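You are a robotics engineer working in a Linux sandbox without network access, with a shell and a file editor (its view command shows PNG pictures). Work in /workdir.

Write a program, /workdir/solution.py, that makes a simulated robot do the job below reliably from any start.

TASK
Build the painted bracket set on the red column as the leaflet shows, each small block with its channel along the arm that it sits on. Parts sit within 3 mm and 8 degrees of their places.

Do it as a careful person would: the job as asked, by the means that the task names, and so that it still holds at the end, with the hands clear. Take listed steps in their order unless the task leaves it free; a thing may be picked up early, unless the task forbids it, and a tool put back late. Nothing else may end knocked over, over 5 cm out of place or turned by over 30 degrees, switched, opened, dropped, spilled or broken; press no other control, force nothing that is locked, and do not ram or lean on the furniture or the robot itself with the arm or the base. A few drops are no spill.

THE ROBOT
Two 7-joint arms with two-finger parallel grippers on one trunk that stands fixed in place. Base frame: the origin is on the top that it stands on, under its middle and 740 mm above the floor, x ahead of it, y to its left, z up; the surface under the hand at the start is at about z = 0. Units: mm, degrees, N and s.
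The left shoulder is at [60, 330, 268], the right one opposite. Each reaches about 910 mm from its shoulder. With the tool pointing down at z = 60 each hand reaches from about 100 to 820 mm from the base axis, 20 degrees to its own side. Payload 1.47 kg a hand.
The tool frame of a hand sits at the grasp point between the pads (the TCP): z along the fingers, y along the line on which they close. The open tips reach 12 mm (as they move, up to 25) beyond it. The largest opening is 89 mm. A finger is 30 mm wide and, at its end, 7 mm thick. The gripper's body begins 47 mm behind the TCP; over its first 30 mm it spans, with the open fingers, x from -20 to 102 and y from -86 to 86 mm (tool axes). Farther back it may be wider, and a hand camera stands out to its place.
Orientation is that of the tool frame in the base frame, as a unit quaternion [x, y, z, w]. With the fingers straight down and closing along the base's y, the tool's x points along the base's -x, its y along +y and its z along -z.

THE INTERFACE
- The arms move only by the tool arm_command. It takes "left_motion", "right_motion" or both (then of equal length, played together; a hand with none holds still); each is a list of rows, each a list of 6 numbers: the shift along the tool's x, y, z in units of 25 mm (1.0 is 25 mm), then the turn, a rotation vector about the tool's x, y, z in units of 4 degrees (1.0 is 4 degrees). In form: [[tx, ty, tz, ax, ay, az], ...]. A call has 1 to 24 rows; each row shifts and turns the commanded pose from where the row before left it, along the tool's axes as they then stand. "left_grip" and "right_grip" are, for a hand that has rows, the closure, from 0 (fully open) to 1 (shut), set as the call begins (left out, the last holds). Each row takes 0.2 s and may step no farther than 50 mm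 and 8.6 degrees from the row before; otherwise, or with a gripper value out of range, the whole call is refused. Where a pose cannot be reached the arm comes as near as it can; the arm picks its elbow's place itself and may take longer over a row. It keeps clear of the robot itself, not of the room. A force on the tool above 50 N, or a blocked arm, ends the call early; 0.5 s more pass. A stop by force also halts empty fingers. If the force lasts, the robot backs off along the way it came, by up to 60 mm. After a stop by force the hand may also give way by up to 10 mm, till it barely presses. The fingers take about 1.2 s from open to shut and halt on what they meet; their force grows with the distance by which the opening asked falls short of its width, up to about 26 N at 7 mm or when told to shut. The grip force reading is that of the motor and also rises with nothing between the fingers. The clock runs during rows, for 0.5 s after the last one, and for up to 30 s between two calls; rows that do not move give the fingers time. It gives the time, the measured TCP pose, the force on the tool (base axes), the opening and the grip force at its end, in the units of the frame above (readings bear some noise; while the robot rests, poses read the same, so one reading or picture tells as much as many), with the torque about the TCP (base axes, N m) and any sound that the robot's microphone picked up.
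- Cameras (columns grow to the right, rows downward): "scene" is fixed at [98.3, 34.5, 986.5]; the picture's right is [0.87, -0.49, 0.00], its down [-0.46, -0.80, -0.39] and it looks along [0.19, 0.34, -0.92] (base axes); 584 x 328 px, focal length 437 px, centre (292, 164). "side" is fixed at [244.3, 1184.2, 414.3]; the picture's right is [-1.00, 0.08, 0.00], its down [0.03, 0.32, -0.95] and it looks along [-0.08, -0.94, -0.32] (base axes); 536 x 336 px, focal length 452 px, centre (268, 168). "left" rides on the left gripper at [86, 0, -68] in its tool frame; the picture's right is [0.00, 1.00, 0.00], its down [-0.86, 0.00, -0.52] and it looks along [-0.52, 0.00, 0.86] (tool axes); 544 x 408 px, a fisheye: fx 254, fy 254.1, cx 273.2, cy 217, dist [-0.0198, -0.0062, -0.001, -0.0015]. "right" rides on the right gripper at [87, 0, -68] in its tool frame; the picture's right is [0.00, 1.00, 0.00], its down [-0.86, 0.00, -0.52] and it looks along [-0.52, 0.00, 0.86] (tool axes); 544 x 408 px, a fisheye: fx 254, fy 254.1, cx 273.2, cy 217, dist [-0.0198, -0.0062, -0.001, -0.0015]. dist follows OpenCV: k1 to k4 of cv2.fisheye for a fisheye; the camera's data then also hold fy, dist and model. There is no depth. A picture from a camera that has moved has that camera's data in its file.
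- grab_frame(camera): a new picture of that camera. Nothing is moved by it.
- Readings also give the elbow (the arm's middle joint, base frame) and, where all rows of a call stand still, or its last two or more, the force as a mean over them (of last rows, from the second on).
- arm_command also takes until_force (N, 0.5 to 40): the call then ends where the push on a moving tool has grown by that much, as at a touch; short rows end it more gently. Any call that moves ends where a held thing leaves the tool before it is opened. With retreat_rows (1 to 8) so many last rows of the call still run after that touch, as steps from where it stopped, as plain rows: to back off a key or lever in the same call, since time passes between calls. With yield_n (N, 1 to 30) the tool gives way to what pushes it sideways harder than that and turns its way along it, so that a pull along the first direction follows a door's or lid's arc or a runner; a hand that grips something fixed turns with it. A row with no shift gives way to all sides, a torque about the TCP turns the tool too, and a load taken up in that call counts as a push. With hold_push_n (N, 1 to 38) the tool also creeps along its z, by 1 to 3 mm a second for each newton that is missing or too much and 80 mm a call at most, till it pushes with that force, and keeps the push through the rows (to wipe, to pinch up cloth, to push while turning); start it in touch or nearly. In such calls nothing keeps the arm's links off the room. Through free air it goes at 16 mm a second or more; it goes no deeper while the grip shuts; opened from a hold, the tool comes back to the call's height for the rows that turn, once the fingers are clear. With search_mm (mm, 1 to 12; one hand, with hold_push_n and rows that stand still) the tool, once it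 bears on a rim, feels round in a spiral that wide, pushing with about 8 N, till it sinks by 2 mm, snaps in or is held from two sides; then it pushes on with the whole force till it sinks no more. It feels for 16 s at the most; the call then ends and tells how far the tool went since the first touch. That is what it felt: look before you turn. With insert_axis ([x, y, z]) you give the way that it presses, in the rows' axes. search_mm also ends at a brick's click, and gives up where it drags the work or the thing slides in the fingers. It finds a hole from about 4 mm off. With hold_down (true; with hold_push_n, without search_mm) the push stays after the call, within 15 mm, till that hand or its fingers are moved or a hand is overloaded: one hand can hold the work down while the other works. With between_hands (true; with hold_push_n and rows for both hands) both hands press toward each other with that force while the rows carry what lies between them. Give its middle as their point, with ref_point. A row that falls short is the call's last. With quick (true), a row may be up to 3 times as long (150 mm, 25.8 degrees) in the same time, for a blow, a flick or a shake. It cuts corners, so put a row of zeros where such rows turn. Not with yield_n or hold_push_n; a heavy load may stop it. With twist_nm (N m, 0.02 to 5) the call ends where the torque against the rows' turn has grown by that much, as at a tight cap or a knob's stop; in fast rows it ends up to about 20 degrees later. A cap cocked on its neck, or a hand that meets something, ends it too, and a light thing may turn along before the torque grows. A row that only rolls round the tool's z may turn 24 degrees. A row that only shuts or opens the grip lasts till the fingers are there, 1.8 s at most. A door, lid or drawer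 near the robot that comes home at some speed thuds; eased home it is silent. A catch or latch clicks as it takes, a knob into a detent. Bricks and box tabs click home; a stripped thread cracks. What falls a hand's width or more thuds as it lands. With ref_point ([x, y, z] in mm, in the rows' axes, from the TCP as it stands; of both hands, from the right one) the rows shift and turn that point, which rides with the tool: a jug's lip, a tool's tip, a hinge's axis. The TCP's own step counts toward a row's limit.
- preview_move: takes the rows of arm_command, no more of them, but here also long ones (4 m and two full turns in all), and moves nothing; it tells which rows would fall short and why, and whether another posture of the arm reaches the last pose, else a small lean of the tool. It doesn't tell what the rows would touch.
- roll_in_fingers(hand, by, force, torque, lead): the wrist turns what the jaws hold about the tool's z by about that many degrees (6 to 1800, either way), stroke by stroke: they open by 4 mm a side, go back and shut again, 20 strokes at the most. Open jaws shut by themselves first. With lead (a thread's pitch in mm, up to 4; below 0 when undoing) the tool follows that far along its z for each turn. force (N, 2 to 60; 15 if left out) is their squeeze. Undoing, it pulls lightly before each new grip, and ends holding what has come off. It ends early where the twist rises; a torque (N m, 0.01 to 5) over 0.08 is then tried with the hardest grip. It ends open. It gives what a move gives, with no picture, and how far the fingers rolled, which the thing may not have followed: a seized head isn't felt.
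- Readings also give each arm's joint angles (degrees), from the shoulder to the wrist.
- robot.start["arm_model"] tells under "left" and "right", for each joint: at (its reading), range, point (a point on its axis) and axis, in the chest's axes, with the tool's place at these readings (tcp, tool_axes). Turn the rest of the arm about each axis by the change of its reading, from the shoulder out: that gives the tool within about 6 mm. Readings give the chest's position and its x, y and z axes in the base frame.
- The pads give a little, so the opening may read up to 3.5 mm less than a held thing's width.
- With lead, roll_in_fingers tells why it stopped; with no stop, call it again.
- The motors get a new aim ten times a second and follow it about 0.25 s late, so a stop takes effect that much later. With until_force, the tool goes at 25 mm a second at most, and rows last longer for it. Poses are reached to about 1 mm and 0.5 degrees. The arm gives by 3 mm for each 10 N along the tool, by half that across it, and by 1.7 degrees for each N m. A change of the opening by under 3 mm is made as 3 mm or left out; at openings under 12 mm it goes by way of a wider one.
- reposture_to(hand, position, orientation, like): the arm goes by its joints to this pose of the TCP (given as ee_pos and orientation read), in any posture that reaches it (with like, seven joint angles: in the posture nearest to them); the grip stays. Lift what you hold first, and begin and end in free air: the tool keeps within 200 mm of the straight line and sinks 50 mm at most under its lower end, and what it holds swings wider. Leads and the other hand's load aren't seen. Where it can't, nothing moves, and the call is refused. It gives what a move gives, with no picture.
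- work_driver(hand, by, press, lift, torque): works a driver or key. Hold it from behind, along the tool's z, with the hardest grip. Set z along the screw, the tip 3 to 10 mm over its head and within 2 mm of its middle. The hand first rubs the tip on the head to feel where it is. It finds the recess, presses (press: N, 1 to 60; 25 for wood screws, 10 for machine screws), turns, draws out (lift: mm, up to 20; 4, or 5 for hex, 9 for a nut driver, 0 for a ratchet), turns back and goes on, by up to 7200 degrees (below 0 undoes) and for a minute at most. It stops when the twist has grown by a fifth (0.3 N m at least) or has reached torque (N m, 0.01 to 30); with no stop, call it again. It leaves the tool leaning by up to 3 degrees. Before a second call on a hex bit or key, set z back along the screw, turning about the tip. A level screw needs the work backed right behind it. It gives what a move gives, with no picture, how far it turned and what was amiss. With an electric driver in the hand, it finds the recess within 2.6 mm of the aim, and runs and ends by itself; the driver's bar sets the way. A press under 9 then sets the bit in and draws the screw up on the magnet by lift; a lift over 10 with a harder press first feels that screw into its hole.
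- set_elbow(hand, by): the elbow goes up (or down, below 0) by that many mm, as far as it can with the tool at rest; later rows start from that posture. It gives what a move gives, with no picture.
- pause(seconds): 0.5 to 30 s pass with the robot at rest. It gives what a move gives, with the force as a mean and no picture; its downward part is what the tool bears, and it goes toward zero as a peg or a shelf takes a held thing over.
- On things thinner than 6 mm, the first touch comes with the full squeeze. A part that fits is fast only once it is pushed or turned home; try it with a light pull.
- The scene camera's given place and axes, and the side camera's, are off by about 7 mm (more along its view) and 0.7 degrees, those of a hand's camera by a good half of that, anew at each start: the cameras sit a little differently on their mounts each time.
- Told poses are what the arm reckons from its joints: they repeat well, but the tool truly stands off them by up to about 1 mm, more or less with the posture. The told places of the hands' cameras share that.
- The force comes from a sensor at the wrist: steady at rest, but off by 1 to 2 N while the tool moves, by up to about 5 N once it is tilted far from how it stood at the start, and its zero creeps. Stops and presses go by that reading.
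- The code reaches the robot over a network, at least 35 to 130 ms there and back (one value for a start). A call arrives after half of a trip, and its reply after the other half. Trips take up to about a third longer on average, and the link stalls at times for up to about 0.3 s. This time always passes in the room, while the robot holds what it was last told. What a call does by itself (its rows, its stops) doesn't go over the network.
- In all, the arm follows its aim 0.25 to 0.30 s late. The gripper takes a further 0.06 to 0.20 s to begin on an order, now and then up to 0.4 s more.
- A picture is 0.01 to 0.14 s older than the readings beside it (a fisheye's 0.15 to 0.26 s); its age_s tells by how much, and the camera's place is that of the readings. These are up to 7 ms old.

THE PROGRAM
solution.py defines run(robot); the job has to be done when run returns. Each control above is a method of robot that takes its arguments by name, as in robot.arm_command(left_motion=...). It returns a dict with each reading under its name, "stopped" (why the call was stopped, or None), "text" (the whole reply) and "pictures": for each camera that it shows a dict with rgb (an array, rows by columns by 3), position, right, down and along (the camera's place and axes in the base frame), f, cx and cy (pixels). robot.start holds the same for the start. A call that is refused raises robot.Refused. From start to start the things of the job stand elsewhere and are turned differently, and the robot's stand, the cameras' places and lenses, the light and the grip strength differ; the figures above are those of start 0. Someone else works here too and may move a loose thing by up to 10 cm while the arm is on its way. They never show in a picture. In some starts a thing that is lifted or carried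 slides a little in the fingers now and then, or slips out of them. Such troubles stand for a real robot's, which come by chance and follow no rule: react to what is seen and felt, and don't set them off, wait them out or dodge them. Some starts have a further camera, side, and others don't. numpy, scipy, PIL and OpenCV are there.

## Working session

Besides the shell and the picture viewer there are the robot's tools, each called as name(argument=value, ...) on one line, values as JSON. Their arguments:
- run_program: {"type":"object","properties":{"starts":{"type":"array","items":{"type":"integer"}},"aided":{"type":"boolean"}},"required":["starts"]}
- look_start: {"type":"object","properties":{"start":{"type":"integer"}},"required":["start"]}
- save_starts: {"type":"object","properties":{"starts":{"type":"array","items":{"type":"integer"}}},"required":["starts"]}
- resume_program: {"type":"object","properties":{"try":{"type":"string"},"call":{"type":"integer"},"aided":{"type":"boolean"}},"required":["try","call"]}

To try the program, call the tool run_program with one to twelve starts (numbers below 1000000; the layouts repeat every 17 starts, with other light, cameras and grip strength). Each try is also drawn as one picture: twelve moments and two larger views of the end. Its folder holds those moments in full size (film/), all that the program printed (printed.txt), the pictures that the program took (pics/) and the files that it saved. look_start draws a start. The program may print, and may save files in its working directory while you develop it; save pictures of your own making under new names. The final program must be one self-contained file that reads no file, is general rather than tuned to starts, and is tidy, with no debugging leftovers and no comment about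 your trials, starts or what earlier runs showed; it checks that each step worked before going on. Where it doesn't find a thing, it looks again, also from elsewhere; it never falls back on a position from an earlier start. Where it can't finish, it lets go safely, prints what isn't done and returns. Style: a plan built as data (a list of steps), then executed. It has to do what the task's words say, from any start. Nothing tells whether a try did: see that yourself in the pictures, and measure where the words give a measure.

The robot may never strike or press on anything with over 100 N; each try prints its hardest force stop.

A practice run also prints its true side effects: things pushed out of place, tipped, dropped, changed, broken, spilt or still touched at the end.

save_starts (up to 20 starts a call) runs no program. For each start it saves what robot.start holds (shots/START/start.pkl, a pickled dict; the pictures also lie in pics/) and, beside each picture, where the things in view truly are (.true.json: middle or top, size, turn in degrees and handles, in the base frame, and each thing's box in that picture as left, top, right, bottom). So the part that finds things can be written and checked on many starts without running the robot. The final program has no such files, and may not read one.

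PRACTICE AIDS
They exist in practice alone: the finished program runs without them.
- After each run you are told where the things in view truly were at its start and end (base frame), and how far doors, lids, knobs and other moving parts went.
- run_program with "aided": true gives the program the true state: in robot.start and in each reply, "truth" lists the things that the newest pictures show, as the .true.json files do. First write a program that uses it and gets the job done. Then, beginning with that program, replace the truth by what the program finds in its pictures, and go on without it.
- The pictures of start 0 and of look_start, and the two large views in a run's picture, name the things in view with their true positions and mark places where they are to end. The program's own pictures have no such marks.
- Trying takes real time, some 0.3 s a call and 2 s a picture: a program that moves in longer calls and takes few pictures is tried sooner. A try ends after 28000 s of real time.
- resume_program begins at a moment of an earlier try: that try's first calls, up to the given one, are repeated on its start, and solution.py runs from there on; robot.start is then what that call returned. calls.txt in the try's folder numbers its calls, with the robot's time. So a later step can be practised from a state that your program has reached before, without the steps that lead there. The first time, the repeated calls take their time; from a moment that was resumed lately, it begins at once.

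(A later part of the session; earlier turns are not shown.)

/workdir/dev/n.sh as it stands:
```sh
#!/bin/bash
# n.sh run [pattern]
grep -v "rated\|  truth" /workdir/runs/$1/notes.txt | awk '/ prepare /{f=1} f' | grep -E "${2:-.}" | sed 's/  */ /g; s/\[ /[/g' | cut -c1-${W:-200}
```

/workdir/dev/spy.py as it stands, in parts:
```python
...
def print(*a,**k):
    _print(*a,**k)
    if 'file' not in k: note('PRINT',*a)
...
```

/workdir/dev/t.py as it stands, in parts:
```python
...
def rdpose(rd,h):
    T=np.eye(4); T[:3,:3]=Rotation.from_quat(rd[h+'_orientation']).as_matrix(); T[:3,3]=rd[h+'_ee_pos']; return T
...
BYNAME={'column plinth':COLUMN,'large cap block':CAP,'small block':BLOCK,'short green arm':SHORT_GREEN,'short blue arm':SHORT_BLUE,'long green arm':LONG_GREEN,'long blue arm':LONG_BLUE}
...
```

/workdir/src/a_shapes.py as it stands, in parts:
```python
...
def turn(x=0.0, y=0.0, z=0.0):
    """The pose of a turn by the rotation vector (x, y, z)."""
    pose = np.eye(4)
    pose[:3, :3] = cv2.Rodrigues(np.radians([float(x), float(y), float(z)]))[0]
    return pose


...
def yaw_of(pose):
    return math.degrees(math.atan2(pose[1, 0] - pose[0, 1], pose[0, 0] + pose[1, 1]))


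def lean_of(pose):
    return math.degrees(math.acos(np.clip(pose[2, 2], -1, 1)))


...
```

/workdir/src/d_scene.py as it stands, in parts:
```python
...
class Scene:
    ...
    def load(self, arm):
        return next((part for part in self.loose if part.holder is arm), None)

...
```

run_program(starts=[51,52,53,54,55,56,57,58,59,60,61,62], aided=true)

```text
start 51: the program ran to its end; ended at 1048 s after 823 calls; force stops 0; side effects: none; picture: runs/018_start51/film.png
truly, at the start (base frame, mm): column plinth middle [328.0, 400.0, 69.0], turned -90.0 degrees; large cap block middle [395.0, 194.0, 18.0], turned -87.0 degrees; short green arm middle [453.0, 441.0, 17.0], turned -69.0 degrees; short blue arm middle [390.0, 550.0, 17.0], turned 95.0 degrees; small block middle [395.0, 257.0, 11.0], turned -81.0 degrees; small block middle [166.0, 129.0, 11.0], turned -93.0 degrees; small block middle [293.0, 259.0, 11.0], turned 43.0 degrees; small block middle [222.0, 112.0, 11.0], turned -45.0 degrees; long green arm middle [136.0, 506.0, 23.0], turned 61.0 degrees; long blue arm middle [168.0, 644.0, 23.0], turned 175.0 degrees; small block middle [192.0, 333.0, 11.0], turned 178.0 degrees; small block middle [320.0, 191.0, 11.0], turned 45.0 degrees; small block middle [288.0, 103.0, 11.0], turned 100.0 degrees; small block middle [469.0, 161.0, 11.0], turned 6.0 degrees; marble slab middle [338.0, -85.0, 89.0], turned -90.0 degrees; carved bracket middle [244.0, -25.0, 46.0], turned -180.0 degrees
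truly, at the end (base frame, mm): column plinth middle [328.0, 400.0, 69.0], turned -90.0 degrees; large cap block middle [328.0, 400.0, 143.0], turned 180.0 degrees; short green arm middle [328.0, 400.0, 163.0], turned -90.0 degrees; short blue arm middle [328.0, 400.0, 163.0], turned 180.0 degrees; small block middle [327.0, 350.0, 183.0], turned -91.0 degrees; small block middle [417.0, 400.0, 221.0], turned 180.0 degrees; small block middle [328.0, 451.0, 183.0], turned -90.0 degrees; small block middle [238.0, 401.0, 221.0], turned 0.0 degrees; long green arm middle [328.0, 400.0, 195.0], turned 90.0 degrees; long blue arm middle [328.0, 401.0, 195.0], turned 180.0 degrees; small block middle [278.0, 401.0, 183.0], turned 180.0 degrees; small block middle [378.0, 400.0, 183.0], turned 0.0 degrees; small block middle [327.0, 310.0, 221.0], turned 90.0 degrees; small block middle [328.0, 490.0, 221.0], turned -90.0 degrees; grooved post middle [225.0, -533.0, 9.0], turned 87.0 degrees; grooved post middle [286.0, -533.0, 9.0], turned 93.0 degrees
Setback at the cap block: the small block is no longer in its place
Setback at the cap block: the left arm did not arrive: stopped (left hand): the held thing left the tool; the commanded pose is now the measured one
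Setback at the long blue arm: the long blue arm does not go in
The bracket set is built.
calls 824 pictures 128 cpu 88

start 52: the program ran to its end; ended at 962 s after 761 calls; force stops 0; side effects: none; picture: runs/018_start52/film.png
truly, at the start (base frame, mm): column plinth middle [324.0, 486.0, 69.0], turned -92.0 degrees; large cap block middle [355.0, 337.0, 18.0], turned 56.0 degrees; short green arm middle [209.0, 447.0, 17.0], turned 76.0 degrees; short blue arm middle [442.0, 679.0, 17.0], turned 43.0 degrees; small block middle [432.0, 532.0, 11.0], turned -112.0 degrees; small block middle [378.0, 255.0, 11.0], turned 123.0 degrees; small block middle [123.0, 464.0, 11.0], turned 155.0 degrees; small block middle [119.0, 178.0, 11.0], turned 122.0 degrees; long green arm middle [135.0, 628.0, 23.0], turned 138.0 degrees; long blue arm middle [331.0, 776.0, 23.0], turned -96.0 degrees; small block middle [430.0, 370.0, 11.0], turned 106.0 degrees; small block middle [143.0, 252.0, 11.0], turned 77.0 degrees; small block middle [376.0, 197.0, 11.0], turned -94.0 degrees; small block middle [474.0, 199.0, 11.0], turned 2.0 degrees; marble slab middle [338.0, 15.0, 89.0], turned -90.0 degrees; carved panel middle [292.0, 15.0, 25.0], turned -90.0 degrees
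truly, at the end (base frame, mm): column plinth middle [324.0, 486.0, 69.0], turned -92.0 degrees; large cap block middle [324.0, 486.0, 143.0], turned -3.0 degrees; short green arm middle [325.0, 486.0, 163.0], turned 87.0 degrees; short blue arm middle [325.0, 486.0, 163.0], turned -3.0 degrees; small block middle [328.0, 536.0, 183.0], turned 87.0 degrees; small block middle [375.0, 484.0, 183.0], turned 177.0 degrees; small block middle [275.0, 489.0, 183.0], turned 177.0 degrees; small block middle [414.0, 481.0, 221.0], turned -3.0 degrees; long green arm middle [324.0, 487.0, 195.0], turned 87.0 degrees; long blue arm middle [324.0, 486.0, 195.0], turned 177.0 degrees; small block middle [322.0, 436.0, 183.0], turned 87.0 degrees; small block middle [319.0, 396.0, 221.0], turned 86.0 degrees; small block middle [330.0, 577.0, 221.0], turned -94.0 degrees; small block middle [235.0, 492.0, 221.0], turned -4.0 degrees; grooved post middle [225.0, -433.0, 9.0], turned 87.0 degrees
Setback at the cap block: the small block is no longer in its place
The bracket set is built.
calls 762 pictures 117 cpu 72

start 53: the program ran to its end; ended at 2166 s after 1715 calls; force stops 0; side effects: dougong block3 is still touched; picture: runs/018_start53/film.png
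truly, at the start (base frame, mm): column plinth middle [324.0, 66.0, 69.0], turned -15.0 degrees; large cap block middle [153.0, -139.0, 18.0], turned -4.0 degrees; short green arm middle [377.0, 291.0, 17.0], turned -90.0 degrees; short blue arm middle [203.0, 154.0, 17.0], turned -92.0 degrees; small block middle [210.0, 34.0, 11.0], turned -80.0 degrees; small block middle [473.0, 128.0, 11.0], turned 10.0 degrees; small block middle [440.0, 14.0, 11.0], turned -74.0 degrees; small block middle [114.0, 158.0, 11.0], turned -177.0 degrees; long green arm middle [235.0, 357.0, 23.0], turned 90.0 degrees; long blue arm middle [511.0, 418.0, 23.0], turned 26.0 degrees; small block middle [354.0, -218.0, 11.0], turned 144.0 degrees; small block middle [121.0, 32.0, 11.0], turned 160.0 degrees; small block middle [317.0, 231.0, 11.0], turned -177.0 degrees; small block middle [472.0, -108.0, 11.0], turned -173.0 degrees; leaflet middle [607.0, 104.0, 133.0], turned -91.0 degrees
truly, at the end (base frame, mm): column plinth middle [324.0, 66.0, 69.0], turned -15.0 degrees; large cap block middle [325.0, 66.0, 143.0], turned -105.0 degrees; short green arm middle [325.0, 66.0, 163.0], turned -105.0 degrees; short blue arm middle [325.0, 66.0, 163.0], turned -15.0 degrees; small block middle [338.0, 115.0, 183.0], turned 75.0 degrees; small block middle [277.0, 79.0, 183.0], turned -15.0 degrees; small block middle [313.0, 18.0, 183.0], turned -105.0 degrees; small block middle [89.0, 660.0, 333.0], turned 175.0 degrees; long green arm middle [326.0, 67.0, 195.0], turned 75.0 degrees; long blue arm middle [326.0, 66.0, 195.0], turned 165.0 degrees; small block middle [354.0, -218.0, 11.0], turned 144.0 degrees; small block middle [349.0, 153.0, 221.0], turned 75.0 degrees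; small block middle [374.0, 54.0, 183.0], turned 165.0 degrees; small block middle [310.0, 8.0, 226.0], turned 159.0 degrees; screen stand middle [288.0, -620.0, 14.0], turned -90.0 degrees; carved bracket middle [244.0, -445.0, 46.0], turned 180.0 degrees
Setback at the upper block 2: the upper block 2 does not sit in its place
Setback at the upper block 2: the left arm did not arrive: out of reach
Setback at the upper block 2: the left arm did not arrive: out of reach
Setback at the upper block 2: the left arm did not arrive: out of reach
Setback at the upper block 2: the left arm did not arrive: out of reach
Setback at the upper block 2: the left arm did not arrive: out of reach
Setback at the upper block 2: the left arm did not arrive: out of reach
Setback at the upper block 2: the left arm did not arrive: out of reach
Setback at the upper block 2: the left arm did not arrive: out of reach
Setback at the upper block 2: the left arm did not arrive: out of reach
Giving up: the upper block 2 could not be set in its place
Not done: upper block 2, upper block 3, upper block 4
calls 1716 pictures 255 cpu 131

start 54: the program ran to its end; ended at 835 s after 672 calls; force stops 0; side effects: none; picture: runs/018_start54/film.png
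truly, at the start (base frame, mm): column plinth middle [408.0, -78.0, 69.0], turned -168.0 degrees; large cap block middle [254.0, 19.0, 18.0], turned 57.0 degrees; short green arm middle [164.0, 179.0, 17.0], turned 106.0 degrees; short blue arm middle [418.0, 179.0, 17.0], turned 73.0 degrees; small block middle [155.0, 69.0, 11.0], turned -111.0 degrees; small block middle [304.0, -340.0, 11.0], turned -169.0 degrees; small block middle [262.0, -82.0, 11.0], turned 110.0 degrees; small block middle [245.0, -173.0, 11.0], turned -59.0 degrees; long green arm middle [271.0, 210.0, 23.0], turned 74.0 degrees; long blue arm middle [353.0, 203.0, 23.0], turned -89.0 degrees; small block middle [203.0, -73.0, 11.0], turned 39.0 degrees; small block middle [339.0, -247.0, 11.0], turned 64.0 degrees; small block middle [107.0, -11.0, 11.0], turned 145.0 degrees; small block middle [444.0, -235.0, 11.0], turned 19.0 degrees; leaflet middle [612.0, 1.0, 133.0], turned -90.0 degrees; marble slab middle [338.0, -485.0, 89.0], turned -90.0 degrees
truly, at the end (base frame, mm): column plinth middle [408.0, -78.0, 69.0], turned -168.0 degrees; large cap block middle [409.0, -78.0, 143.0], turned 12.0 degrees; short green arm middle [409.0, -78.0, 163.0], turned 101.0 degrees; short blue arm middle [409.0, -78.0, 163.0], turned 12.0 degrees; small block middle [321.0, -97.0, 221.0], turned -169.0 degrees; small block middle [427.0, -167.0, 221.0], turned -78.0 degrees; small block middle [399.0, -29.0, 183.0], turned 101.0 degrees; small block middle [458.0, -68.0, 183.0], turned -169.0 degrees; long green arm middle [409.0, -78.0, 195.0], turned 101.0 degrees; long blue arm middle [409.0, -79.0, 195.0], turned 11.0 degrees; small block middle [392.0, 10.0, 221.0], turned 102.0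 degrees; small block middle [360.0, -89.0, 183.0], turned -169.0 degrees; small block middle [497.0, -61.0, 221.0], turned 12.0 degrees; small block middle [419.0, -127.0, 183.0], turned -79.0 degrees; carved bracket middle [244.0, -545.0, 46.0], turned -180.0 degrees; carved bracket middle [244.0, -505.0, 46.0], turned -180.0 degrees
The bracket set is built.
calls 673 pictures 109 cpu 84

start 55: the program ran to its end; ended at 2975 s after 2218 calls; force stops 0; side effects: none; picture: runs/018_start55/film.png
truly, at the start (base frame, mm): column plinth middle [377.0, 54.0, 69.0], turned -177.0 degrees; large cap block middle [299.0, 189.0, 18.0], turned 17.0 degrees; short green arm middle [175.0, 125.0, 17.0], turned -146.0 degrees; short blue arm middle [382.0, 247.0, 17.0], turned 87.0 degrees; small block middle [460.0, -85.0, 11.0], turned 10.0 degrees; small block middle [456.0, -237.0, 11.0], turned 162.0 degrees; small block middle [267.0, -24.0, 11.0], turned -149.0 degrees; small block middle [86.0, -52.0, 11.0], turned 39.0 degrees; long green arm middle [235.0, 366.0, 23.0], turned -127.0 degrees; long blue arm middle [480.0, 212.0, 23.0], turned 93.0 degrees; small block middle [334.0, -68.0, 11.0], turned 124.0 degrees; small block middle [363.0, -126.0, 11.0], turned -67.0 degrees; small block middle [304.0, -197.0, 11.0], turned -48.0 degrees; small block middle [128.0, 43.0, 11.0], turned -101.0 degrees; leaflet middle [613.0, 27.0, 133.0], turned -91.0 degrees; marble slab middle [338.0, -385.0, 89.0], turned -90.0 degrees
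truly, at the end (base frame, mm): column plinth middle [428.0, 87.0, 69.0], turned -179.0 degrees; large cap block middle [358.0, 109.0, 64.0], turned 96.0 degrees; short green arm middle [339.0, 102.0, 64.0], turned 111.0 degrees; short blue arm middle [339.0, 102.0, 64.0], turned -86.0 degrees; small block middle [206.0, -3.0, 11.0], turned 96.0 degrees; small block middle [456.0, -237.0, 11.0], turned 162.0 degrees; small block middle [69.0, 142.0, 11.0], turned 110.0 degrees; small block middle [86.0, -52.0, 11.0], turned 39.0 degrees; long green arm middle [163.0, 78.0, 23.0], turned -91.0 degrees; long blue arm middle [163.0, 77.0, 23.0], turned -1.0 degrees; small block middle [346.0, -80.0, 11.0], turned -83.0 degrees; small block middle [284.0, 140.0, 11.0], turned 27.0 degrees; small block middle [304.0, -197.0, 11.0], turned -48.0 degrees; small block middle [128.0, 43.0, 11.0], turned -101.0 degrees; screen stand middle [288.0, -620.0, 14.0], turned -90.0 degrees; carved bracket middle [244.0, -445.0, 46.0], turned 180.0 degrees
Setback at the long blue arm: the long blue arm does not sit in its place
Setback at the long blue arm: no long blue arm is within reach
Setback at the long blue arm: no long blue arm is within reach
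Setback at the long blue arm: no long blue arm is within reach
Setback at the long blue arm: no long blue arm is within reach
Setback at the long blue arm: no long blue arm is within reach
Setback at the long blue arm: no long blue arm is within reach
Setback at the long blue arm: no long blue arm is within reach
Setback at the long blue arm: no long blue arm is within reach
Setback at the long blue arm: no long blue arm is within reach
Giving up: the long blue arm could not be set in its place
Not done: long blue arm, upper block 1, upper block 2, upper block 3, upper block 4
calls 2219 pictures 331 cpu 148

start 56: the program ran to its end; ended at 3637 s after 2956 calls; force stops 0; side effects: none; picture: runs/018_start56/film.png
truly, at the start (base frame, mm): column plinth middle [364.0, 198.0, 69.0], turned 7.0 degrees; large cap block middle [285.0, 3.0, 18.0], turned 0.0 degrees; short green arm middle [311.0, 467.0, 17.0], turned -82.0 degrees; short blue arm middle [427.0, 374.0, 17.0], turned -90.0 degrees; small block middle [297.0, -122.0, 11.0], turned 148.0 degrees; small block middle [122.0, 175.0, 11.0], turned -104.0 degrees; small block middle [504.0, -149.0, 11.0], turned -42.0 degrees; small block middle [147.0, -126.0, 11.0], turned -144.0 degrees; long green arm middle [178.0, 455.0, 23.0], turned -36.0 degrees; long blue arm middle [376.0, 440.0, 23.0], turned -92.0 degrees; small block middle [202.0, 133.0, 11.0], turned 145.0 degrees; small block middle [134.0, 20.0, 11.0], turned 67.0 degrees; small block middle [277.0, 67.0, 11.0], turned -115.0 degrees; small block middle [416.0, -23.0, 11.0], turned -119.0 degrees; leaflet middle [576.0, 171.0, 133.0], turned -95.0 degrees; carved bracket middle [244.0, -225.0, 46.0], turned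 180.0 degrees
truly, at the end (base frame, mm): 
Setback at the upper block 2: the left arm did not arrive: stopped in row 6 (left hand): the held thing left the tool; the commanded pose is now the measured one
Setback at the upper block 2: the small block is no longer in its place
Setback at the upper block 2: the small block is no longer in its place
Setback at the upper block 2: the small block is no longer in its place
Setback at the upper block 2: the small block is no longer in its place
Setback at the upper block 2: the small block is no longer in its place
Setback at the upper block 2: the small block is no longer in its place
Setback at the upper block 2: the upper block 2 does not sit in its place
Setback at the upper block 2: the small block is no longer in its place
Setback at the upper block 3: the small block is no longer in its place
Setback at the upper block 3: the column is not in sight
Setback at the upper block 3: the small block does not sit in the fingers as it should
Setback at the upper block 3: the small block is no longer in its place
Setback at the upper block 3: the small block is no longer in its place
Setback at the upper block 3: the small block is no longer in its place
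Setback at the upper block 3: the small block is no longer in its place
Setback at the upper block 3: the small block is no longer in its place
Setback at the upper block 3: the small block is no longer in its place
Setback at the upper block 3: the small block is no longer in its place
Giving up: the upper block 3 could not be set in its place
Not done: upper block 3, upper block 4
calls 2957 pictures 451 cpu 194

start 57: the program ran to its end; ended at 948 s after 715 calls; force stops 0; side effects: none; picture: runs/018_start57/film.png
truly, at the start (base frame, mm): column plinth middle [232.0, 16.0, 69.0], turned 13.0 degrees; large cap block middle [420.0, -188.0, 18.0], turned -179.0 degrees; short green arm middle [263.0, 249.0, 17.0], turned 86.0 degrees; short blue arm middle [554.0, 225.0, 17.0], turned -132.0 degrees; small block middle [458.0, 15.0, 11.0], turned -51.0 degrees; small block middle [225.0, -276.0, 11.0], turned 0.0 degrees; small block middle [241.0, -140.0, 11.0], turned -166.0 degrees; small block middle [411.0, -260.0, 11.0], turned -68.0 degrees; long green arm middle [89.0, 148.0, 23.0], turned -84.0 degrees; long blue arm middle [356.0, 168.0, 23.0], turned 102.0 degrees; small block middle [470.0, -321.0, 11.0], turned 65.0 degrees; small block middle [336.0, -101.0, 11.0], turned -117.0 degrees; small block middle [432.0, -101.0, 11.0], turned -85.0 degrees; small block middle [341.0, -229.0, 11.0], turned -58.0 degrees; leaflet middle [620.0, -71.0, 133.0], turned -91.0 degrees; marble slab middle [338.0, -485.0, 89.0], turned -90.0 degrees
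truly, at the end (base frame, mm): column plinth middle [232.0, 16.0, 69.0], turned 13.0 degrees; large cap block middle [231.0, 16.0, 143.0], turned -167.0 degrees; short green arm middle [232.0, 16.0, 163.0], turned -77.0 degrees; short blue arm middle [231.0, 16.0, 163.0], turned 13.0 degrees; small block middle [183.0, 4.0, 183.0], turned 13.0 degrees; small block middle [252.0, -71.0, 221.0], turned -77.0 degrees; small block middle [243.0, -33.0, 183.0], turned -77.0 degrees; small block middle [144.0, -4.0, 221.0], turned 13.0 degrees; long green arm middle [232.0, 16.0, 195.0], turned -77.0 degrees; long blue arm middle [232.0, 16.0, 195.0], turned 13.0 degrees; small block middle [319.0, 37.0, 221.0], turned -167.0 degrees; small block middle [220.0, 64.0, 183.0], turned 103.0 degrees; small block middle [280.0, 27.0, 183.0], turned -167.0 degrees; small block middle [211.0, 103.0, 221.0], turned -77.0 degrees; carved bracket middle [244.0, -545.0, 46.0], turned -180.0 degrees; carved bracket middle [244.0, -505.0, 46.0], turned -180.0 degrees
The bracket set is built.
calls 716 pictures 111 cpu 77

start 58: the program ran to its end; ended at 966 s after 752 calls; force stops 0; side effects: none; picture: runs/018_start58/film.png
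truly, at the start (base frame, mm): column plinth middle [322.0, 501.0, 69.0], turned -107.0 degrees; large cap block middle [505.0, 278.0, 18.0], turned 147.0 degrees; short green arm middle [251.0, 679.0, 17.0], turned 104.0 degrees; short blue arm middle [465.0, 626.0, 17.0], turned -92.0 degrees; small block middle [101.0, 483.0, 11.0], turned 71.0 degrees; small block middle [325.0, 293.0, 11.0], turned 27.0 degrees; small block middle [156.0, 279.0, 11.0], turned 148.0 degrees; small block middle [159.0, 375.0, 11.0], turned 145.0 degrees; long green arm middle [84.0, 645.0, 23.0], turned -123.0 degrees; long blue arm middle [385.0, 703.0, 23.0], turned -106.0 degrees; small block middle [263.0, 371.0, 11.0], turned 2.0 degrees; small block middle [194.0, 556.0, 11.0], turned 9.0 degrees; small block middle [406.0, 221.0, 11.0], turned 159.0 degrees; small block middle [287.0, 157.0, 11.0], turned -40.0 degrees; marble slab middle [338.0, 15.0, 89.0], turned -90.0 degrees; carved panel middle [292.0, 15.0, 25.0], turned -90.0 degrees
truly, at the end (base frame, mm): column plinth middle [322.0, 501.0, 69.0], turned -107.0 degrees; large cap block middle [323.0, 501.0, 143.0], turned 162.0 degrees; short green arm middle [323.0, 501.0, 163.0], turned -108.0 degrees; short blue arm middle [323.0, 501.0, 163.0], turned -18.0 degrees; small block middle [350.0, 587.0, 221.0], turned -108.0 degrees; small block middle [371.0, 486.0, 183.0], turned -18.0 degrees; small block middle [296.0, 416.0, 222.0], turned -108.0 degrees; small block middle [338.0, 549.0, 183.0], turned 72.0 degrees; long green arm middle [323.0, 502.0, 195.0], turned -108.0 degrees; long blue arm middle [322.0, 502.0, 195.0], turned -18.0 degrees; small block middle [308.0, 454.0, 183.0], turned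 -108.0 degrees; small block middle [275.0, 516.0, 183.0], turned -18.0 degrees; small block middle [237.0, 529.0, 221.0], turned 162.0 degrees; small block middle [408.0, 474.0, 221.0], turned -18.0 degrees; grooved post middle [225.0, -433.0, 9.0], turned 87.0 degrees
The bracket set is built.
calls 753 pictures 117 cpu 94

start 59: the program ran to its end; ended at 1021 s after 791 calls; force stops 0; side effects: none; picture: runs/018_start59/film.png
truly, at the start (base frame, mm): column plinth middle [382.0, 7.0, 69.0], turned -82.0 degrees; large cap block middle [502.0, -322.0, 18.0], turned 150.0 degrees; short green arm middle [186.0, 221.0, 17.0], turned 122.0 degrees; short blue arm middle [428.0, 171.0, 17.0], turned 6.0 degrees; small block middle [322.0, -260.0, 11.0], turned 174.0 degrees; small block middle [215.0, -15.0, 11.0], turned -68.0 degrees; small block middle [268.0, -74.0, 11.0], turned 99.0 degrees; small block middle [410.0, -248.0, 11.0], turned -155.0 degrees; long green arm middle [255.0, 283.0, 23.0], turned -89.0 degrees; long blue arm middle [325.0, 256.0, 23.0], turned 95.0 degrees; small block middle [141.0, -56.0, 11.0], turned 77.0 degrees; small block middle [375.0, -182.0, 11.0], turned 13.0 degrees; small block middle [291.0, -177.0, 11.0], turned -33.0 degrees; small block middle [294.0, -354.0, 11.0], turned 168.0 degrees; leaflet middle [602.0, 0.0, 133.0], turned -90.0 degrees; marble slab middle [338.0, -485.0, 89.0], turned -90.0 degrees
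truly, at the end (base frame, mm): column plinth middle [382.0, 7.0, 69.0], turned -82.0 degrees; large cap block middle [381.0, 7.0, 143.0], turned -172.0 degrees; short green arm middle [381.0, 7.0, 163.0], turned 98.0 degrees; short blue arm middle [381.0, 7.0, 163.0], turned -171.0 degrees; small block middle [292.0, -7.0, 221.0], turned -171.0 degrees; small block middle [388.0, -43.0, 183.0], turned -82.0 degrees; small block middle [374.0, 56.0, 183.0], turned -82.0 degrees; small block middle [393.0, -83.0, 222.0], turned 98.0 degrees; long green arm middle [381.0, 6.0, 195.0], turned -82.0 degrees; long blue arm middle [381.0, 7.0, 195.0], turned 9.0 degrees; small block middle [368.0, 96.0, 221.0], turned -82.0 degrees; small block middle [332.0, -1.0, 183.0], turned 9.0 degrees; small block middle [430.0, 15.0, 183.0], turned -171.0 degrees; small block middle [470.0, 21.0, 221.0], turned -171.0 degrees; carved bracket middle [244.0, -545.0, 46.0], turned -180.0 degrees; carved bracket middle [244.0, -505.0, 46.0], turned -180.0 degrees
Setback at the short blue arm: the short blue arm is no longer in its place
Setback at the lower block 1: the small block does not sit in the fingers as it should
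Setback at the long green arm: the long green arm does not sit in the fingers as it should
The bracket set is built.
calls 792 pictures 127 cpu 95

start 60: the program ran to its end; ended at 1153 s after 829 calls; force stops 0; side effects: none; picture: runs/018_start60/film.png
truly, at the start (base frame, mm): column plinth middle [317.0, -26.0, 69.0], turned -90.0 degrees; large cap block middle [452.0, -105.0, 18.0], turned -4.0 degrees; short green arm middle [212.0, 180.0, 17.0], turned -82.0 degrees; short blue arm middle [451.0, 81.0, 17.0], turned 69.0 degrees; small block middle [421.0, -25.0, 11.0], turned 149.0 degrees; small block middle [571.0, -242.0, 11.0], turned -132.0 degrees; small block middle [198.0, -181.0, 11.0], turned 53.0 degrees; small block middle [159.0, -62.0, 11.0], turned 120.0 degrees; long green arm middle [301.0, 197.0, 23.0], turned -87.0 degrees; long blue arm middle [361.0, 176.0, 23.0], turned -98.0 degrees; small block middle [500.0, -250.0, 11.0], turned 66.0 degrees; small block middle [422.0, -234.0, 11.0], turned -135.0 degrees; small block middle [343.0, -194.0, 11.0], turned 45.0 degrees; small block middle [266.0, -329.0, 11.0], turned 145.0 degrees; marble slab middle [338.0, -485.0, 89.0], turned -90.0 degrees; leaflet middle [606.0, 32.0, 133.0], turned -90.0 degrees
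truly, at the end (base frame, mm): column plinth middle [317.0, -26.0, 69.0], turned -90.0 degrees; large cap block middle [317.0, -26.0, 143.0], turned 0.0 degrees; short green arm middle [317.0, -26.0, 163.0], turned -90.0 degrees; short blue arm middle [317.0, -26.0, 163.0], turned -180.0 degrees; small block middle [367.0, -26.0, 183.0], turned -180.0 degrees; small block middle [406.0, -27.0, 221.0], turned -180.0 degrees; small block middle [266.0, -26.0, 183.0], turned 0.0 degrees; small block middle [316.0, 24.0, 183.0], turned 91.0 degrees; long green arm middle [316.0, -27.0, 195.0], turned -89.0 degrees; long blue arm middle [316.0, -27.0, 195.0], turned -180.0 degrees; small block middle [317.0, -117.0, 221.0], turned -89.0 degrees; small block middle [316.0, 63.0, 221.0], turned 91.0 degrees; small block middle [317.0, -76.0, 183.0], turned -89.0 degrees; small block middle [226.0, -27.0, 221.0], turned -179.0 degrees; carved bracket middle [244.0, -545.0, 46.0], turned -180.0 degrees; carved bracket middle [244.0, -505.0, 46.0], turned -180.0 degrees
The bracket set is built.
calls 830 pictures 126 cpu 121

start 61: the program ran to its end; ended at 1065 s after 777 calls; force stops 0; side effects: none; picture: runs/018_start61/film.png
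truly, at the start (base frame, mm): column plinth middle [277.0, -17.0, 69.0], turned 101.0 degrees; large cap block middle [221.0, -199.0, 18.0], turned -170.0 degrees; short green arm middle [442.0, -12.0, 17.0], turned -39.0 degrees; short blue arm middle [457.0, 195.0, 17.0], turned -122.0 degrees; small block middle [278.0, -284.0, 11.0], turned -42.0 degrees; small block middle [94.0, 39.0, 11.0], turned -123.0 degrees; small block middle [110.0, -118.0, 11.0], turned 116.0 degrees; small block middle [110.0, -20.0, 11.0], turned 63.0 degrees; long green arm middle [191.0, 154.0, 23.0], turned -7.0 degrees; long blue arm middle [358.0, 184.0, 23.0], turned -103.0 degrees; small block middle [320.0, -340.0, 11.0], turned -93.0 degrees; small block middle [484.0, -133.0, 11.0], turned 86.0 degrees; small block middle [342.0, -161.0, 11.0], turned 56.0 degrees; small block middle [468.0, -207.0, 11.0], turned -119.0 degrees; leaflet middle [626.0, -23.0, 133.0], turned -90.0 degrees; marble slab middle [338.0, -485.0, 89.0], turned -90.0 degrees
truly, at the end (base frame, mm): column plinth middle [277.0, -17.0, 69.0], turned 101.0 degrees; large cap block middle [278.0, -17.0, 143.0], turned -79.0 degrees; short green arm middle [278.0, -17.0, 163.0], turned 101.0 degrees; short blue arm middle [277.0, -17.0, 163.0], turned 11.0 degrees; small block middle [295.0, -104.0, 221.0], turned -79.0 degrees; small block middle [228.0, -26.0, 183.0], turned -169.0 degrees; small block middle [327.0, -7.0, 183.0], turned -169.0 degrees; small block middle [287.0, -66.0, 183.0], turned -79.0 degrees; long green arm middle [278.0, -16.0, 195.0], turned -79.0 degrees; long blue arm middle [278.0, -16.0, 195.0], turned 11.0 degrees; small block middle [367.0, 0.0, 221.0], turned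 11.0 degrees; small block middle [261.0, 72.0, 221.0], turned -78.0 degrees; small block middle [268.0, 33.0, 183.0], turned -79.0 degrees; small block middle [190.0, -33.0, 221.0], turned -169.0 degrees; carved bracket middle [244.0, -545.0, 46.0], turned -180.0 degrees; carved bracket middle [244.0, -505.0, 46.0], turned -180.0 degrees
Setback at the long blue arm: the long blue arm does not sit in the fingers as it should
The bracket set is built.
calls 778 pictures 120 cpu 84

start 62: the program ran to its end; ended at 3063 s after 2544 calls; force stops 0; side effects: none; picture: runs/018_start62/film.png
truly, at the start (base frame, mm): column plinth middle [282.0, 394.0, 69.0], turned -94.0 degrees; large cap block middle [383.0, 256.0, 18.0], turned -102.0 degrees; short green arm middle [153.0, 632.0, 17.0], turned 145.0 degrees; short blue arm middle [418.0, 647.0, 17.0], turned -81.0 degrees; small block middle [432.0, 397.0, 11.0], turned -99.0 degrees; small block middle [108.0, 428.0, 11.0], turned -83.0 degrees; small block middle [410.0, 71.0, 11.0], turned 97.0 degrees; small block middle [410.0, 160.0, 11.0], turned -38.0 degrees; long green arm middle [174.0, 529.0, 23.0], turned 15.0 degrees; long blue arm middle [331.0, 635.0, 23.0], turned -100.0 degrees; small block middle [107.0, 197.0, 11.0], turned -92.0 degrees; small block middle [232.0, 198.0, 11.0], turned -67.0 degrees; small block middle [466.0, 273.0, 11.0], turned 43.0 degrees; small block middle [166.0, 216.0, 11.0], turned -111.0 degrees; marble slab middle [338.0, -85.0, 89.0], turned -90.0 degrees; carved bracket middle [244.0, -25.0, 46.0], turned -180.0 degrees
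truly, at the end (base frame, mm): column plinth middle [282.0, 394.0, 69.0], turned -94.0 degrees; large cap block middle [282.0, 394.0, 143.0], turned 176.0 degrees; short green arm middle [282.0, 395.0, 163.0], turned 86.0 degrees; short blue arm middle [282.0, 394.0, 163.0], turned -4.0 degrees; small block middle [286.0, 445.0, 183.0], turned -94.0 degrees; small block middle [279.0, 344.0, 183.0], turned 86.0 degrees; small block middle [193.0, 402.0, 221.0], turned -4.0 degrees; small block middle [277.0, 305.0, 221.0], turned -94.0 degrees; long green arm middle [283.0, 395.0, 195.0], turned 86.0 degrees; long blue arm middle [282.0, 395.0, 195.0], turned -4.0 degrees; small block middle [278.0, 350.0, 221.0], turned 86.0 degrees; small block middle [233.0, 398.0, 183.0], turned -4.0 degrees; small block middle [288.0, 484.0, 222.0], turned -94.0 degrees; small block middle [332.0, 391.0, 183.0], turned 176.0 degrees; grooved post middle [225.0, -533.0, 9.0], turned 87.0 degrees; grooved post middle [286.0, -533.0, 9.0], turned 93.0 degrees
Setback at the upper block 2: the upper block 2 does not sit in its place
Setback at the upper block 4: no small block is within reach
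Setback at the upper block 4: no small block is within reach
Setback at the upper block 4: no small block is within reach
Setback at the upper block 4: no small block is within reach
Setback at the upper block 4: no small block is within reach
Setback at the upper block 4: no small block is within reach
Setback at the upper block 4: no small block is within reach
Setback at the upper block 4: no small block is within reach
Setback at the upper block 4: no small block is within reach
Setback at the upper block 4: no small block is within reach
Giving up: the upper block 4 could not be set in its place
Not done: upper block 4
calls 2545 pictures 380 cpu 145
```

```bash
cd /workdir; for s in 51 52 53 54 55 56 57 58 59 60 61 62; do echo "== $s"; W=170 dev/n.sh 018_start$s "thud|left the tool|SLID|REFUSED" | head -8; done
```

```text
== 51
[166 t244] text reposture_to [heard: thud stopped (left hand): the held thing left the tool; the commanded pose is now the measured one]
[166 t244] PRINT Setback at the cap block: the left arm did not arrive: stopped (left hand): the held thing left the tool; the commanded pose is now the measured one
[292 t392] hold 0.61 0.93 SLID [-1.27 0.43 2.98 0. -4.04 0.01]
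[536 t680] hold 0.81 0.93 SLID [-2.85 0.2 -4.75 0.12 -3.43 -0.22]
[717 t926] hold 0.39 0.90 SLID [-0.35 0.95 1.07 0.19 0.19 0.1 ]
== 52
== 53
[443 t570] hold 0.62 0.73 SLID [-0.81 0.42 1.07 0.09 -0.38 -0.1 ]
[577 t752] hold 0.69 0.79 SLID [-1.96 0.19 2.39 -0.03 -2.57 -0.04]
[586 t765] hold 0.63 0.72 SLID [-0.72 0.12 0.17 0.04 2.35 -0.04]
== 54
== 55
[493 t673] hold 0.38 0.52 SLID [-0.01 0.71 3.84 0.47 -0.86 0.25]
[502 t687] hold 0.65 0.94 SLID [-1.49 -0.03 -5.8 0.1 -1.12 -0.09]
[524 t732] hold 0.60 0.94 SLID [-0.78 0.07 -2.41 0.15 -2.29 -0.15]
[552 t789] text arm_command [heard: thud, thud, thud]
== 56
[193 t272] hold 0.36 0.73 SLID [-0.01 -0.39 5.04 -0.18 0.41 0.11]
[271 t366] hold 0.60 0.68 SLID [-0.6 0.45 -1.05 0.22 -1.85 -0.03]
[555 t703] text arm_command [heard: thud stopped in row 6 (left hand): the held thing left the tool; the commanded pose is now the measured one]
[555 t703] PRINT Setback at the upper block 2: the left arm did not arrive: stopped in row 6 (left hand): the held thing left the tool; the commanded pose is now the meas
[785 t984] hold 0.43 0.67 SLID [-6.16 -0.07 1.99 -0. -12.19 -0.04]
[1306 t1617] text reposture_to [heard: thud stopped (left hand): the held thing left the tool; the commanded pose is now the measured one]
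[1584 t1953] hold 0.26 0.36 SLID [-4.41 0.12 3.95 0.07 -1.25 0.02]
== 57
[316 t454] hold 0.78 0.89 SLID [0.17 0.1 1.09 -0.16 -1.78 -0.09]
[509 t682] hold 0.76 0.92 SLID [-0.39 0.52 0.14 0.3 -0.08 0.12]
[646 t860] hold 0.64 0.75 SLID [-2.77 0.45 2.02 0.08 -2.75 -0.05]
[655 t870] hold 0.51 0.67 SLID [2.1 -0.43 -3.04 -0.1 3.48 -0.11]
[686 t908] hold 0.79 0.89 SLID [0.57 0.58 -0.16 0.23 2.83 -0.1 ]
== 58
[413 t541] hold 0.67 0.74 SLID [-1.59 0.52 1.66 0.14 -0.75 -0.01]
[460 t601] hold 0.73 0.80 SLID [-2.32 -0.31 1.46 0.07 -3.22 -0.04]
[636 t827] hold 0.70 0.77 SLID [-0.13 0.18 -0.93 0.05 -0.34 0. ]
== 59
[160 t238] hold 0.17 0.90 SLID [-10.67 0.1 1.74 -0.12 -0.02 0.1 ]
[269 t370] hold 0.67 0.91 SLID [-2.66 -0.17 0.42 0.06 -0.4 0.01]
[516 t668] hold 0.16 0.41 SLID [-9.83 0.93 3.27 0.47 -6.34 -0.54]
[553 t715] hold 0.24 0.52 SLID [-3.86 1.11 -1.22 0.67 -5.15 -0.2 ]
[562 t725] hold 0.53 0.76 SLID [3.87 0.02 0.3 0.05 5.08 0.22]
[600 t774] hold 0.54 0.86 SLID [0.77 -0.52 -0.05 -0.49 -0.45 -0.07]
[687 t888] hold 0.49 0.66 SLID [-0.3 0.82 4.89 0.28 6.76 0.02]
== 60
[601 t843] hold 0.79 0.87 SLID [-2.14 -0.23 -3.35 -0.26 -2.22 0.07]
== 61
[584 t797] hold 0.43 0.55 SLID [-0.28 0.44 4.47 0.34 -0.37 -0.04]
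== 62
[571 t709] hold 0.68 0.80 SLID [-2.36 -0.4 2.51 -0.09 -1.58 -0.17]
```

```bash
cd /workdir && for s in 53 62; do echo "== $s"; W=230 dev/n.sh 018_start$s | awk '/===== upper block 2/{f=1} f' | grep -v confirm | head -24; done
```

```text
== 53
[554 t718] ===== upper block 2 left 0.50 True [471.53 -108.02 -0.37] [601.07 -46.79 27.6 -0.01 -0.03 -125.86]
[573 t749] gripped 30.00 [-0.08 0.16 -0.17 0.13 0.15 -0.13]
[577 t752] hold 0.69 0.79 SLID [-1.96 0.19 2.39 -0.03 -2.57 -0.04]
[577 t752] true held [1. -0.38 -1.91] tilt 0 mine 2.59
[586 t765] hold 0.63 0.72 SLID [-0.72 0.12 0.17 0.04 2.35 -0.04]
[586 t765] true held [1.66 0.47 -2.5 ] tilt 3 mine 2.36
[586 t765] column 0.69 [1.06 -0.33 0.59 0.04 -0.03 0.18]
[586 t765] guides [0.8]
[589 t771] down [0 0] [-0.26 -0.28 0.3 -0.34 -0.07 0.01] [-0.30 -1.00 2.20] None
[598 t779] after 0.09 0.09 [-1.01 -0.28 0.28 -0.43 -0.37 -0.05] to column [-0.33 0.41 1.32 -0.2 0.52 -0.05]
[598 t779] PRINT Setback at the upper block 2: the upper block 2 does not sit in its place
[779 t999] UNKNOWN small block [309.00 7.00 226.00] -113.00 90 [211.00 241.00]
[779 t999] ===== upper block 2 left 3.00 True [113.41 158.54 0.74] [184.67 -73.11 31.39 2.98 11.67 -14.32]
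[797 t1027] gripped 30.00 [0.41 -0.32 -0.14 0.01 0.11 0.15]
[801 t1030] hold 0.78 0.85 steady [-0.7 -0.25 0.29 -0.06 0.05 -0.1 ]
[801 t1030] true held [0.84 0.01 -0.13] tilt 0 mine 0.05
[810 t1041] hold 0.85 0.92 steady [-0.51 0. 0.3 -0.13 -0.18 -0.09]
[810 t1041] true held [0.69 0.31 -0.31] tilt 0 mine 0.03
[810 t1041] column 0.61 [0.9 1.98 -0.6 0.01 -0.06 -0.17]
[810 t1041] guides [0.67]
[811 t1043] PRINT Setback at the upper block 2: the left arm did not arrive: out of reach
[813 t1045] PRINT Setback at the upper block 2: the left arm did not arrive: out of reach
[1003 t1276] UNKNOWN small block [310.00 8.00 226.00] -35.00 90 [211.00 241.00]
[1003 t1276] ===== upper block 2 left 0.40 True [234.97 -29.05 0.25] [399.5 -64.03 28.22 0. 0. 18.77]
== 62
[554 t689] ===== upper block 2 left 4.50 True [106.9 195.13 -0.21] [150.79 -71.89 31.58 6.82 18.81 -20.12]
[567 t706] gripped 29.90 [0.43 -0.3 0.38 0.18 -0.04 -0.06]
[571 t709] hold 0.68 0.80 SLID [-2.36 -0.4 2.51 -0.09 -1.58 -0.17]
[571 t709] true held [0.47 -0.4 -1.35] tilt 0 mine 1.61
[580 t719] hold 0.87 0.94 steady [-0.37 0.63 -0.47 -0.15 0.09 -0.24]
[580 t719] true held [2.04 -0.87 -0.56] tilt 2 mine 0.31
[580 t719] column 0.78 [-0.34 -0.03 -0.28 -0.05 -0.02 0.2 ]
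[580 t719] guides [0.69]
[586 t727] down [0 0] [-0.21 -0.48 0.18 0.13 0.18 0.2 ] [-0.30 -1.00 2.50] None
[595 t735] after 0.21 0.21 [0.03 0.05 -0.21 0.1 0.15 0.55] to column [0.08 -0.51 0.04 0.1 -0.19 0.55]
[595 t735] PRINT Setback at the upper block 2: the upper block 2 does not sit in its place
[775 t951] UNKNOWN small block [276.00 320.00 225.00] 87.00 20 [210.00 240.00]
[775 t951] ===== upper block 2 left 0.00 True [411.73 159.44 -0.25] [391.13 -25.85 27.72 -0.06 0. -12.63]
[792 t976] gripped 29.90 [-0.2 0.13 -0. 0. -0.17 0.01]
[796 t979] hold 0.75 0.82 steady [-0.33 0.22 -0.02 0.24 -0.18 -0.14]
[796 t979] true held [-1.25 -0. 0.75] tilt 0 mine 0.27
[805 t989] hold 0.82 0.89 steady [-0.41 -0.55 0.19 -0.04 -0.98 -0.26]
[805 t989] true held [-0.41 1.23 0.96] tilt 0 mine 0.98
[805 t989] column 0.73 [0.15 -0.61 0.49 0.02 -0.09 -0.04]
[805 t989] guides [0.65]
[809 t996] down [0 0] [0.31 -0.51 12.83 -0.34 -0.45 -0.11] [-0.60 -0.90 3.70] stopped in row 5 (left ha
[814 t1002] down [0.80 0] [0.21 -1.21 11.03 -0.01 -0.14 -0.03] [-0.50 -0.60 3.70] stopped in row 4 (left ha
[817 t1006] down [-0.80 0] [0.61 0.19 11.13 0.16 0.02 0.2 ] [0.00 -0.80 4.00] stopped in row 4 (left ha
[821 t1011] down [0 0.70] [0.61 -0.21 10.63 -0.08 0.1 -0.61] [-0.30 -0.40 4.00] stopped in row 4 (left ha
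```

```bash
cd /workdir && cat > dev/calls.py <<'EOF'
import sys; exec(open('/workdir/dev/t.py').read())
run=sys.argv[1]; a,b=int(sys.argv[2]),int(sys.argv[3]); C,N=pickle.load(open(f'/workdir/runs/{run}/log.pkl','rb')); last=None
for i in range(a,b+1):
    n,k,r=C[i]; h=k.get('hand') or k.get('camera') or ('left' if 'left_motion' in k else 'right')
    if n=='grab_frame':
        T=[(t['name'][:7],t['centre'],t['yaw'],t['tilt']) for t in r.get('truth',[]) if t['name'] in BYNAME and t['centre'][2]>(float(sys.argv[4]) if len(sys.argv)>4 else 200)]
        print(i,'PIC',h,T); continue
    if 'refused' in r: print(i,n,r); continue
    P=rdpose(r,h); print(i,n[:4],h[0],len(k.get(h+'_motion',[])),k.get(h+'_grip',''),'t%.1f'%r['clock'],P[:3,3].round(1),'yaw%.0f lean%.0f'%(yaw_of(P@turn(x=180)),180-lean_of(P)),'w',r[h+'_grip_width'],'F',r[h+'_force'],(r['stopped'] or '')[:60])
EOF
python3 dev/calls.py 018_start62 578 595;  python3 dev/calls.py 018_start53 585 598
```

```text
578 arm_ l 3  t718.3 [278.8 316.2 277.2] yaw86 lean18 w 29.9 F [-0.4, 0.5, 0.2] 
579 arm_ l 1  t719.1 [278.8 315.9 277.1] yaw86 lean18 w 29.9 F [-0.4, 0.5, 0.2] 
580 PIC left [('small b', [278.0, 307.0, 254.0], 86.0, 2), ('small b', [289.0, 484.0, 221.0], -94.0, 0)]
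581 arm_ l 3  t720.6 [277.4 316.6 254.9] yaw86 lean18 w 29.9 F [-0.2, 0.9, 0.6] 
582 arm_ l 3  t721.8 [277.1 316.5 254.2] yaw86 lean18 w 29.9 F [-0.3, 0.8, 0.5] 
583 arm_ l 3  t723.0 [278.6 315.6 254.6] yaw85 lean19 w 29.9 F [-0.3, 0.9, 0.3] 
584 arm_ l 3  t724.2 [278.3 316.4 254.7] yaw86 lean19 w 29.9 F [-0.1, 0.6, 0.3] 
585 arm_ l 3  t725.4 [277.3 316.3 254.6] yaw86 lean19 w 29.9 F [-0.2, 0.6, 0.3] 
586 arm_ l 6  t727.2 [277.7 315.8 244.5] yaw86 lean19 w 29.9 F [-0.3, -1.0, 2.5] 
587 arm_ l 1 0.550561797752809 t728.4 [277.7 316.9 243.3] yaw86 lean19 w 40.5 F [-0.3, 0.4, 0.1] 
588 arm_ l 3  t729.6 [278.3 320.2 253.3] yaw86 lean19 w 40.5 F [-0.3, 0.5, 0.1] 
589 arm_ l 3  t730.8 [278.6 331.2 285.8] yaw86 lean19 w 40.5 F [-0.3, 0.7, 0.3] 
590 arm_ l 3  t732.0 [274.3 270.6 290.9] yaw86 lean19 w 40.5 F [-0.5, 0.7, 0.5] 
591 arm_ l 1  t732.8 [274.4 271.1 290.9] yaw86 lean19 w 40.5 F [-0.4, 0.4, 0.4] 
592 PIC left [('small b', [276.0, 320.0, 225.0], 87.0, 20), ('small b', [289.0, 484.0, 221.0], -94.0, 0)]
593 arm_ l 3  t734.1 [278.7 331.2 285.8] yaw86 lean19 w 40.5 F [-0.1, 0.3, 0.4] 
594 arm_ l 1  t734.9 [278.4 330.4 285.7] yaw86 lean19 w 40.5 F [-0.1, 0.3, 0.3] 
595 PIC left [('small b', [276.0, 320.0, 225.0], 87.0, 20), ('small b', [289.0, 484.0, 221.0], -94.0, 0)]
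585 arm_ l 1  t764.9 [300.5 -21.6 272.4] yaw76 lean3 w 30.0 F [-0.1, 0.1, -0.6] 
586 PIC left [('small b', [346.0, 151.0, 221.0], 76.0, 0), ('small b', [301.0, -22.0, 255.0], 76.0, 3)]
587 arm_ l 3  t767.7 [302.6 -20.4 251.7] yaw76 lean0 w 30.0 F [0.2, 0.3, -0.2] 
588 arm_ l 3  t768.9 [302.4 -20.4 251.3] yaw76 lean0 w 30.0 F [0.1, 0.1, -0.1] 
589 arm_ l 6  t770.8 [302.2 -20.3 241.2] yaw76 lean0 w 30.0 F [-0.3, -1.0, 2.2] 
590 arm_ l 1 0.550561797752809 t772.0 [302.3 -20.  240.2] yaw76 lean0 w 40.0 F [-0.3, 0.4, -0.2] 
591 arm_ l 3  t773.2 [302.4 -19.8 250.3] yaw76 lean0 w 40.0 F [0.1, 0.3, -0.4] 
592 arm_ l 3  t774.4 [302.7 -20.1 284.7] yaw76 lean0 w 40.0 F [0.1, 0.2, -0.5] 
593 arm_ l 3  t775.7 [287.4 -78.8 290.3] yaw76 lean0 w 40.0 F [-0.3, 0.2, -0.5] 
594 arm_ l 1  t776.5 [287.5 -78.3 290.1] yaw76 lean0 w 40.0 F [-0.1, 0.5, -0.4] 
595 PIC left [('small b', [347.0, 153.0, 221.0], 76.0, 0), ('small b', [309.0, 7.0, 226.0], -113.0, 90)]
596 arm_ l 3  t777.8 [302.4 -20.  285.2] yaw76 lean0 w 40.0 F [-0.1, 0.4, -0.1] 
597 arm_ l 1  t778.7 [302.1 -20.4 285.1] yaw76 lean0 w 40.0 F [-0.3, 0.3, -0.2] 
598 PIC left [('small b', [347.0, 153.0, 221.0], 76.0, 0), ('small b', [309.0, 7.0, 226.0], -113.0, 90)]
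```

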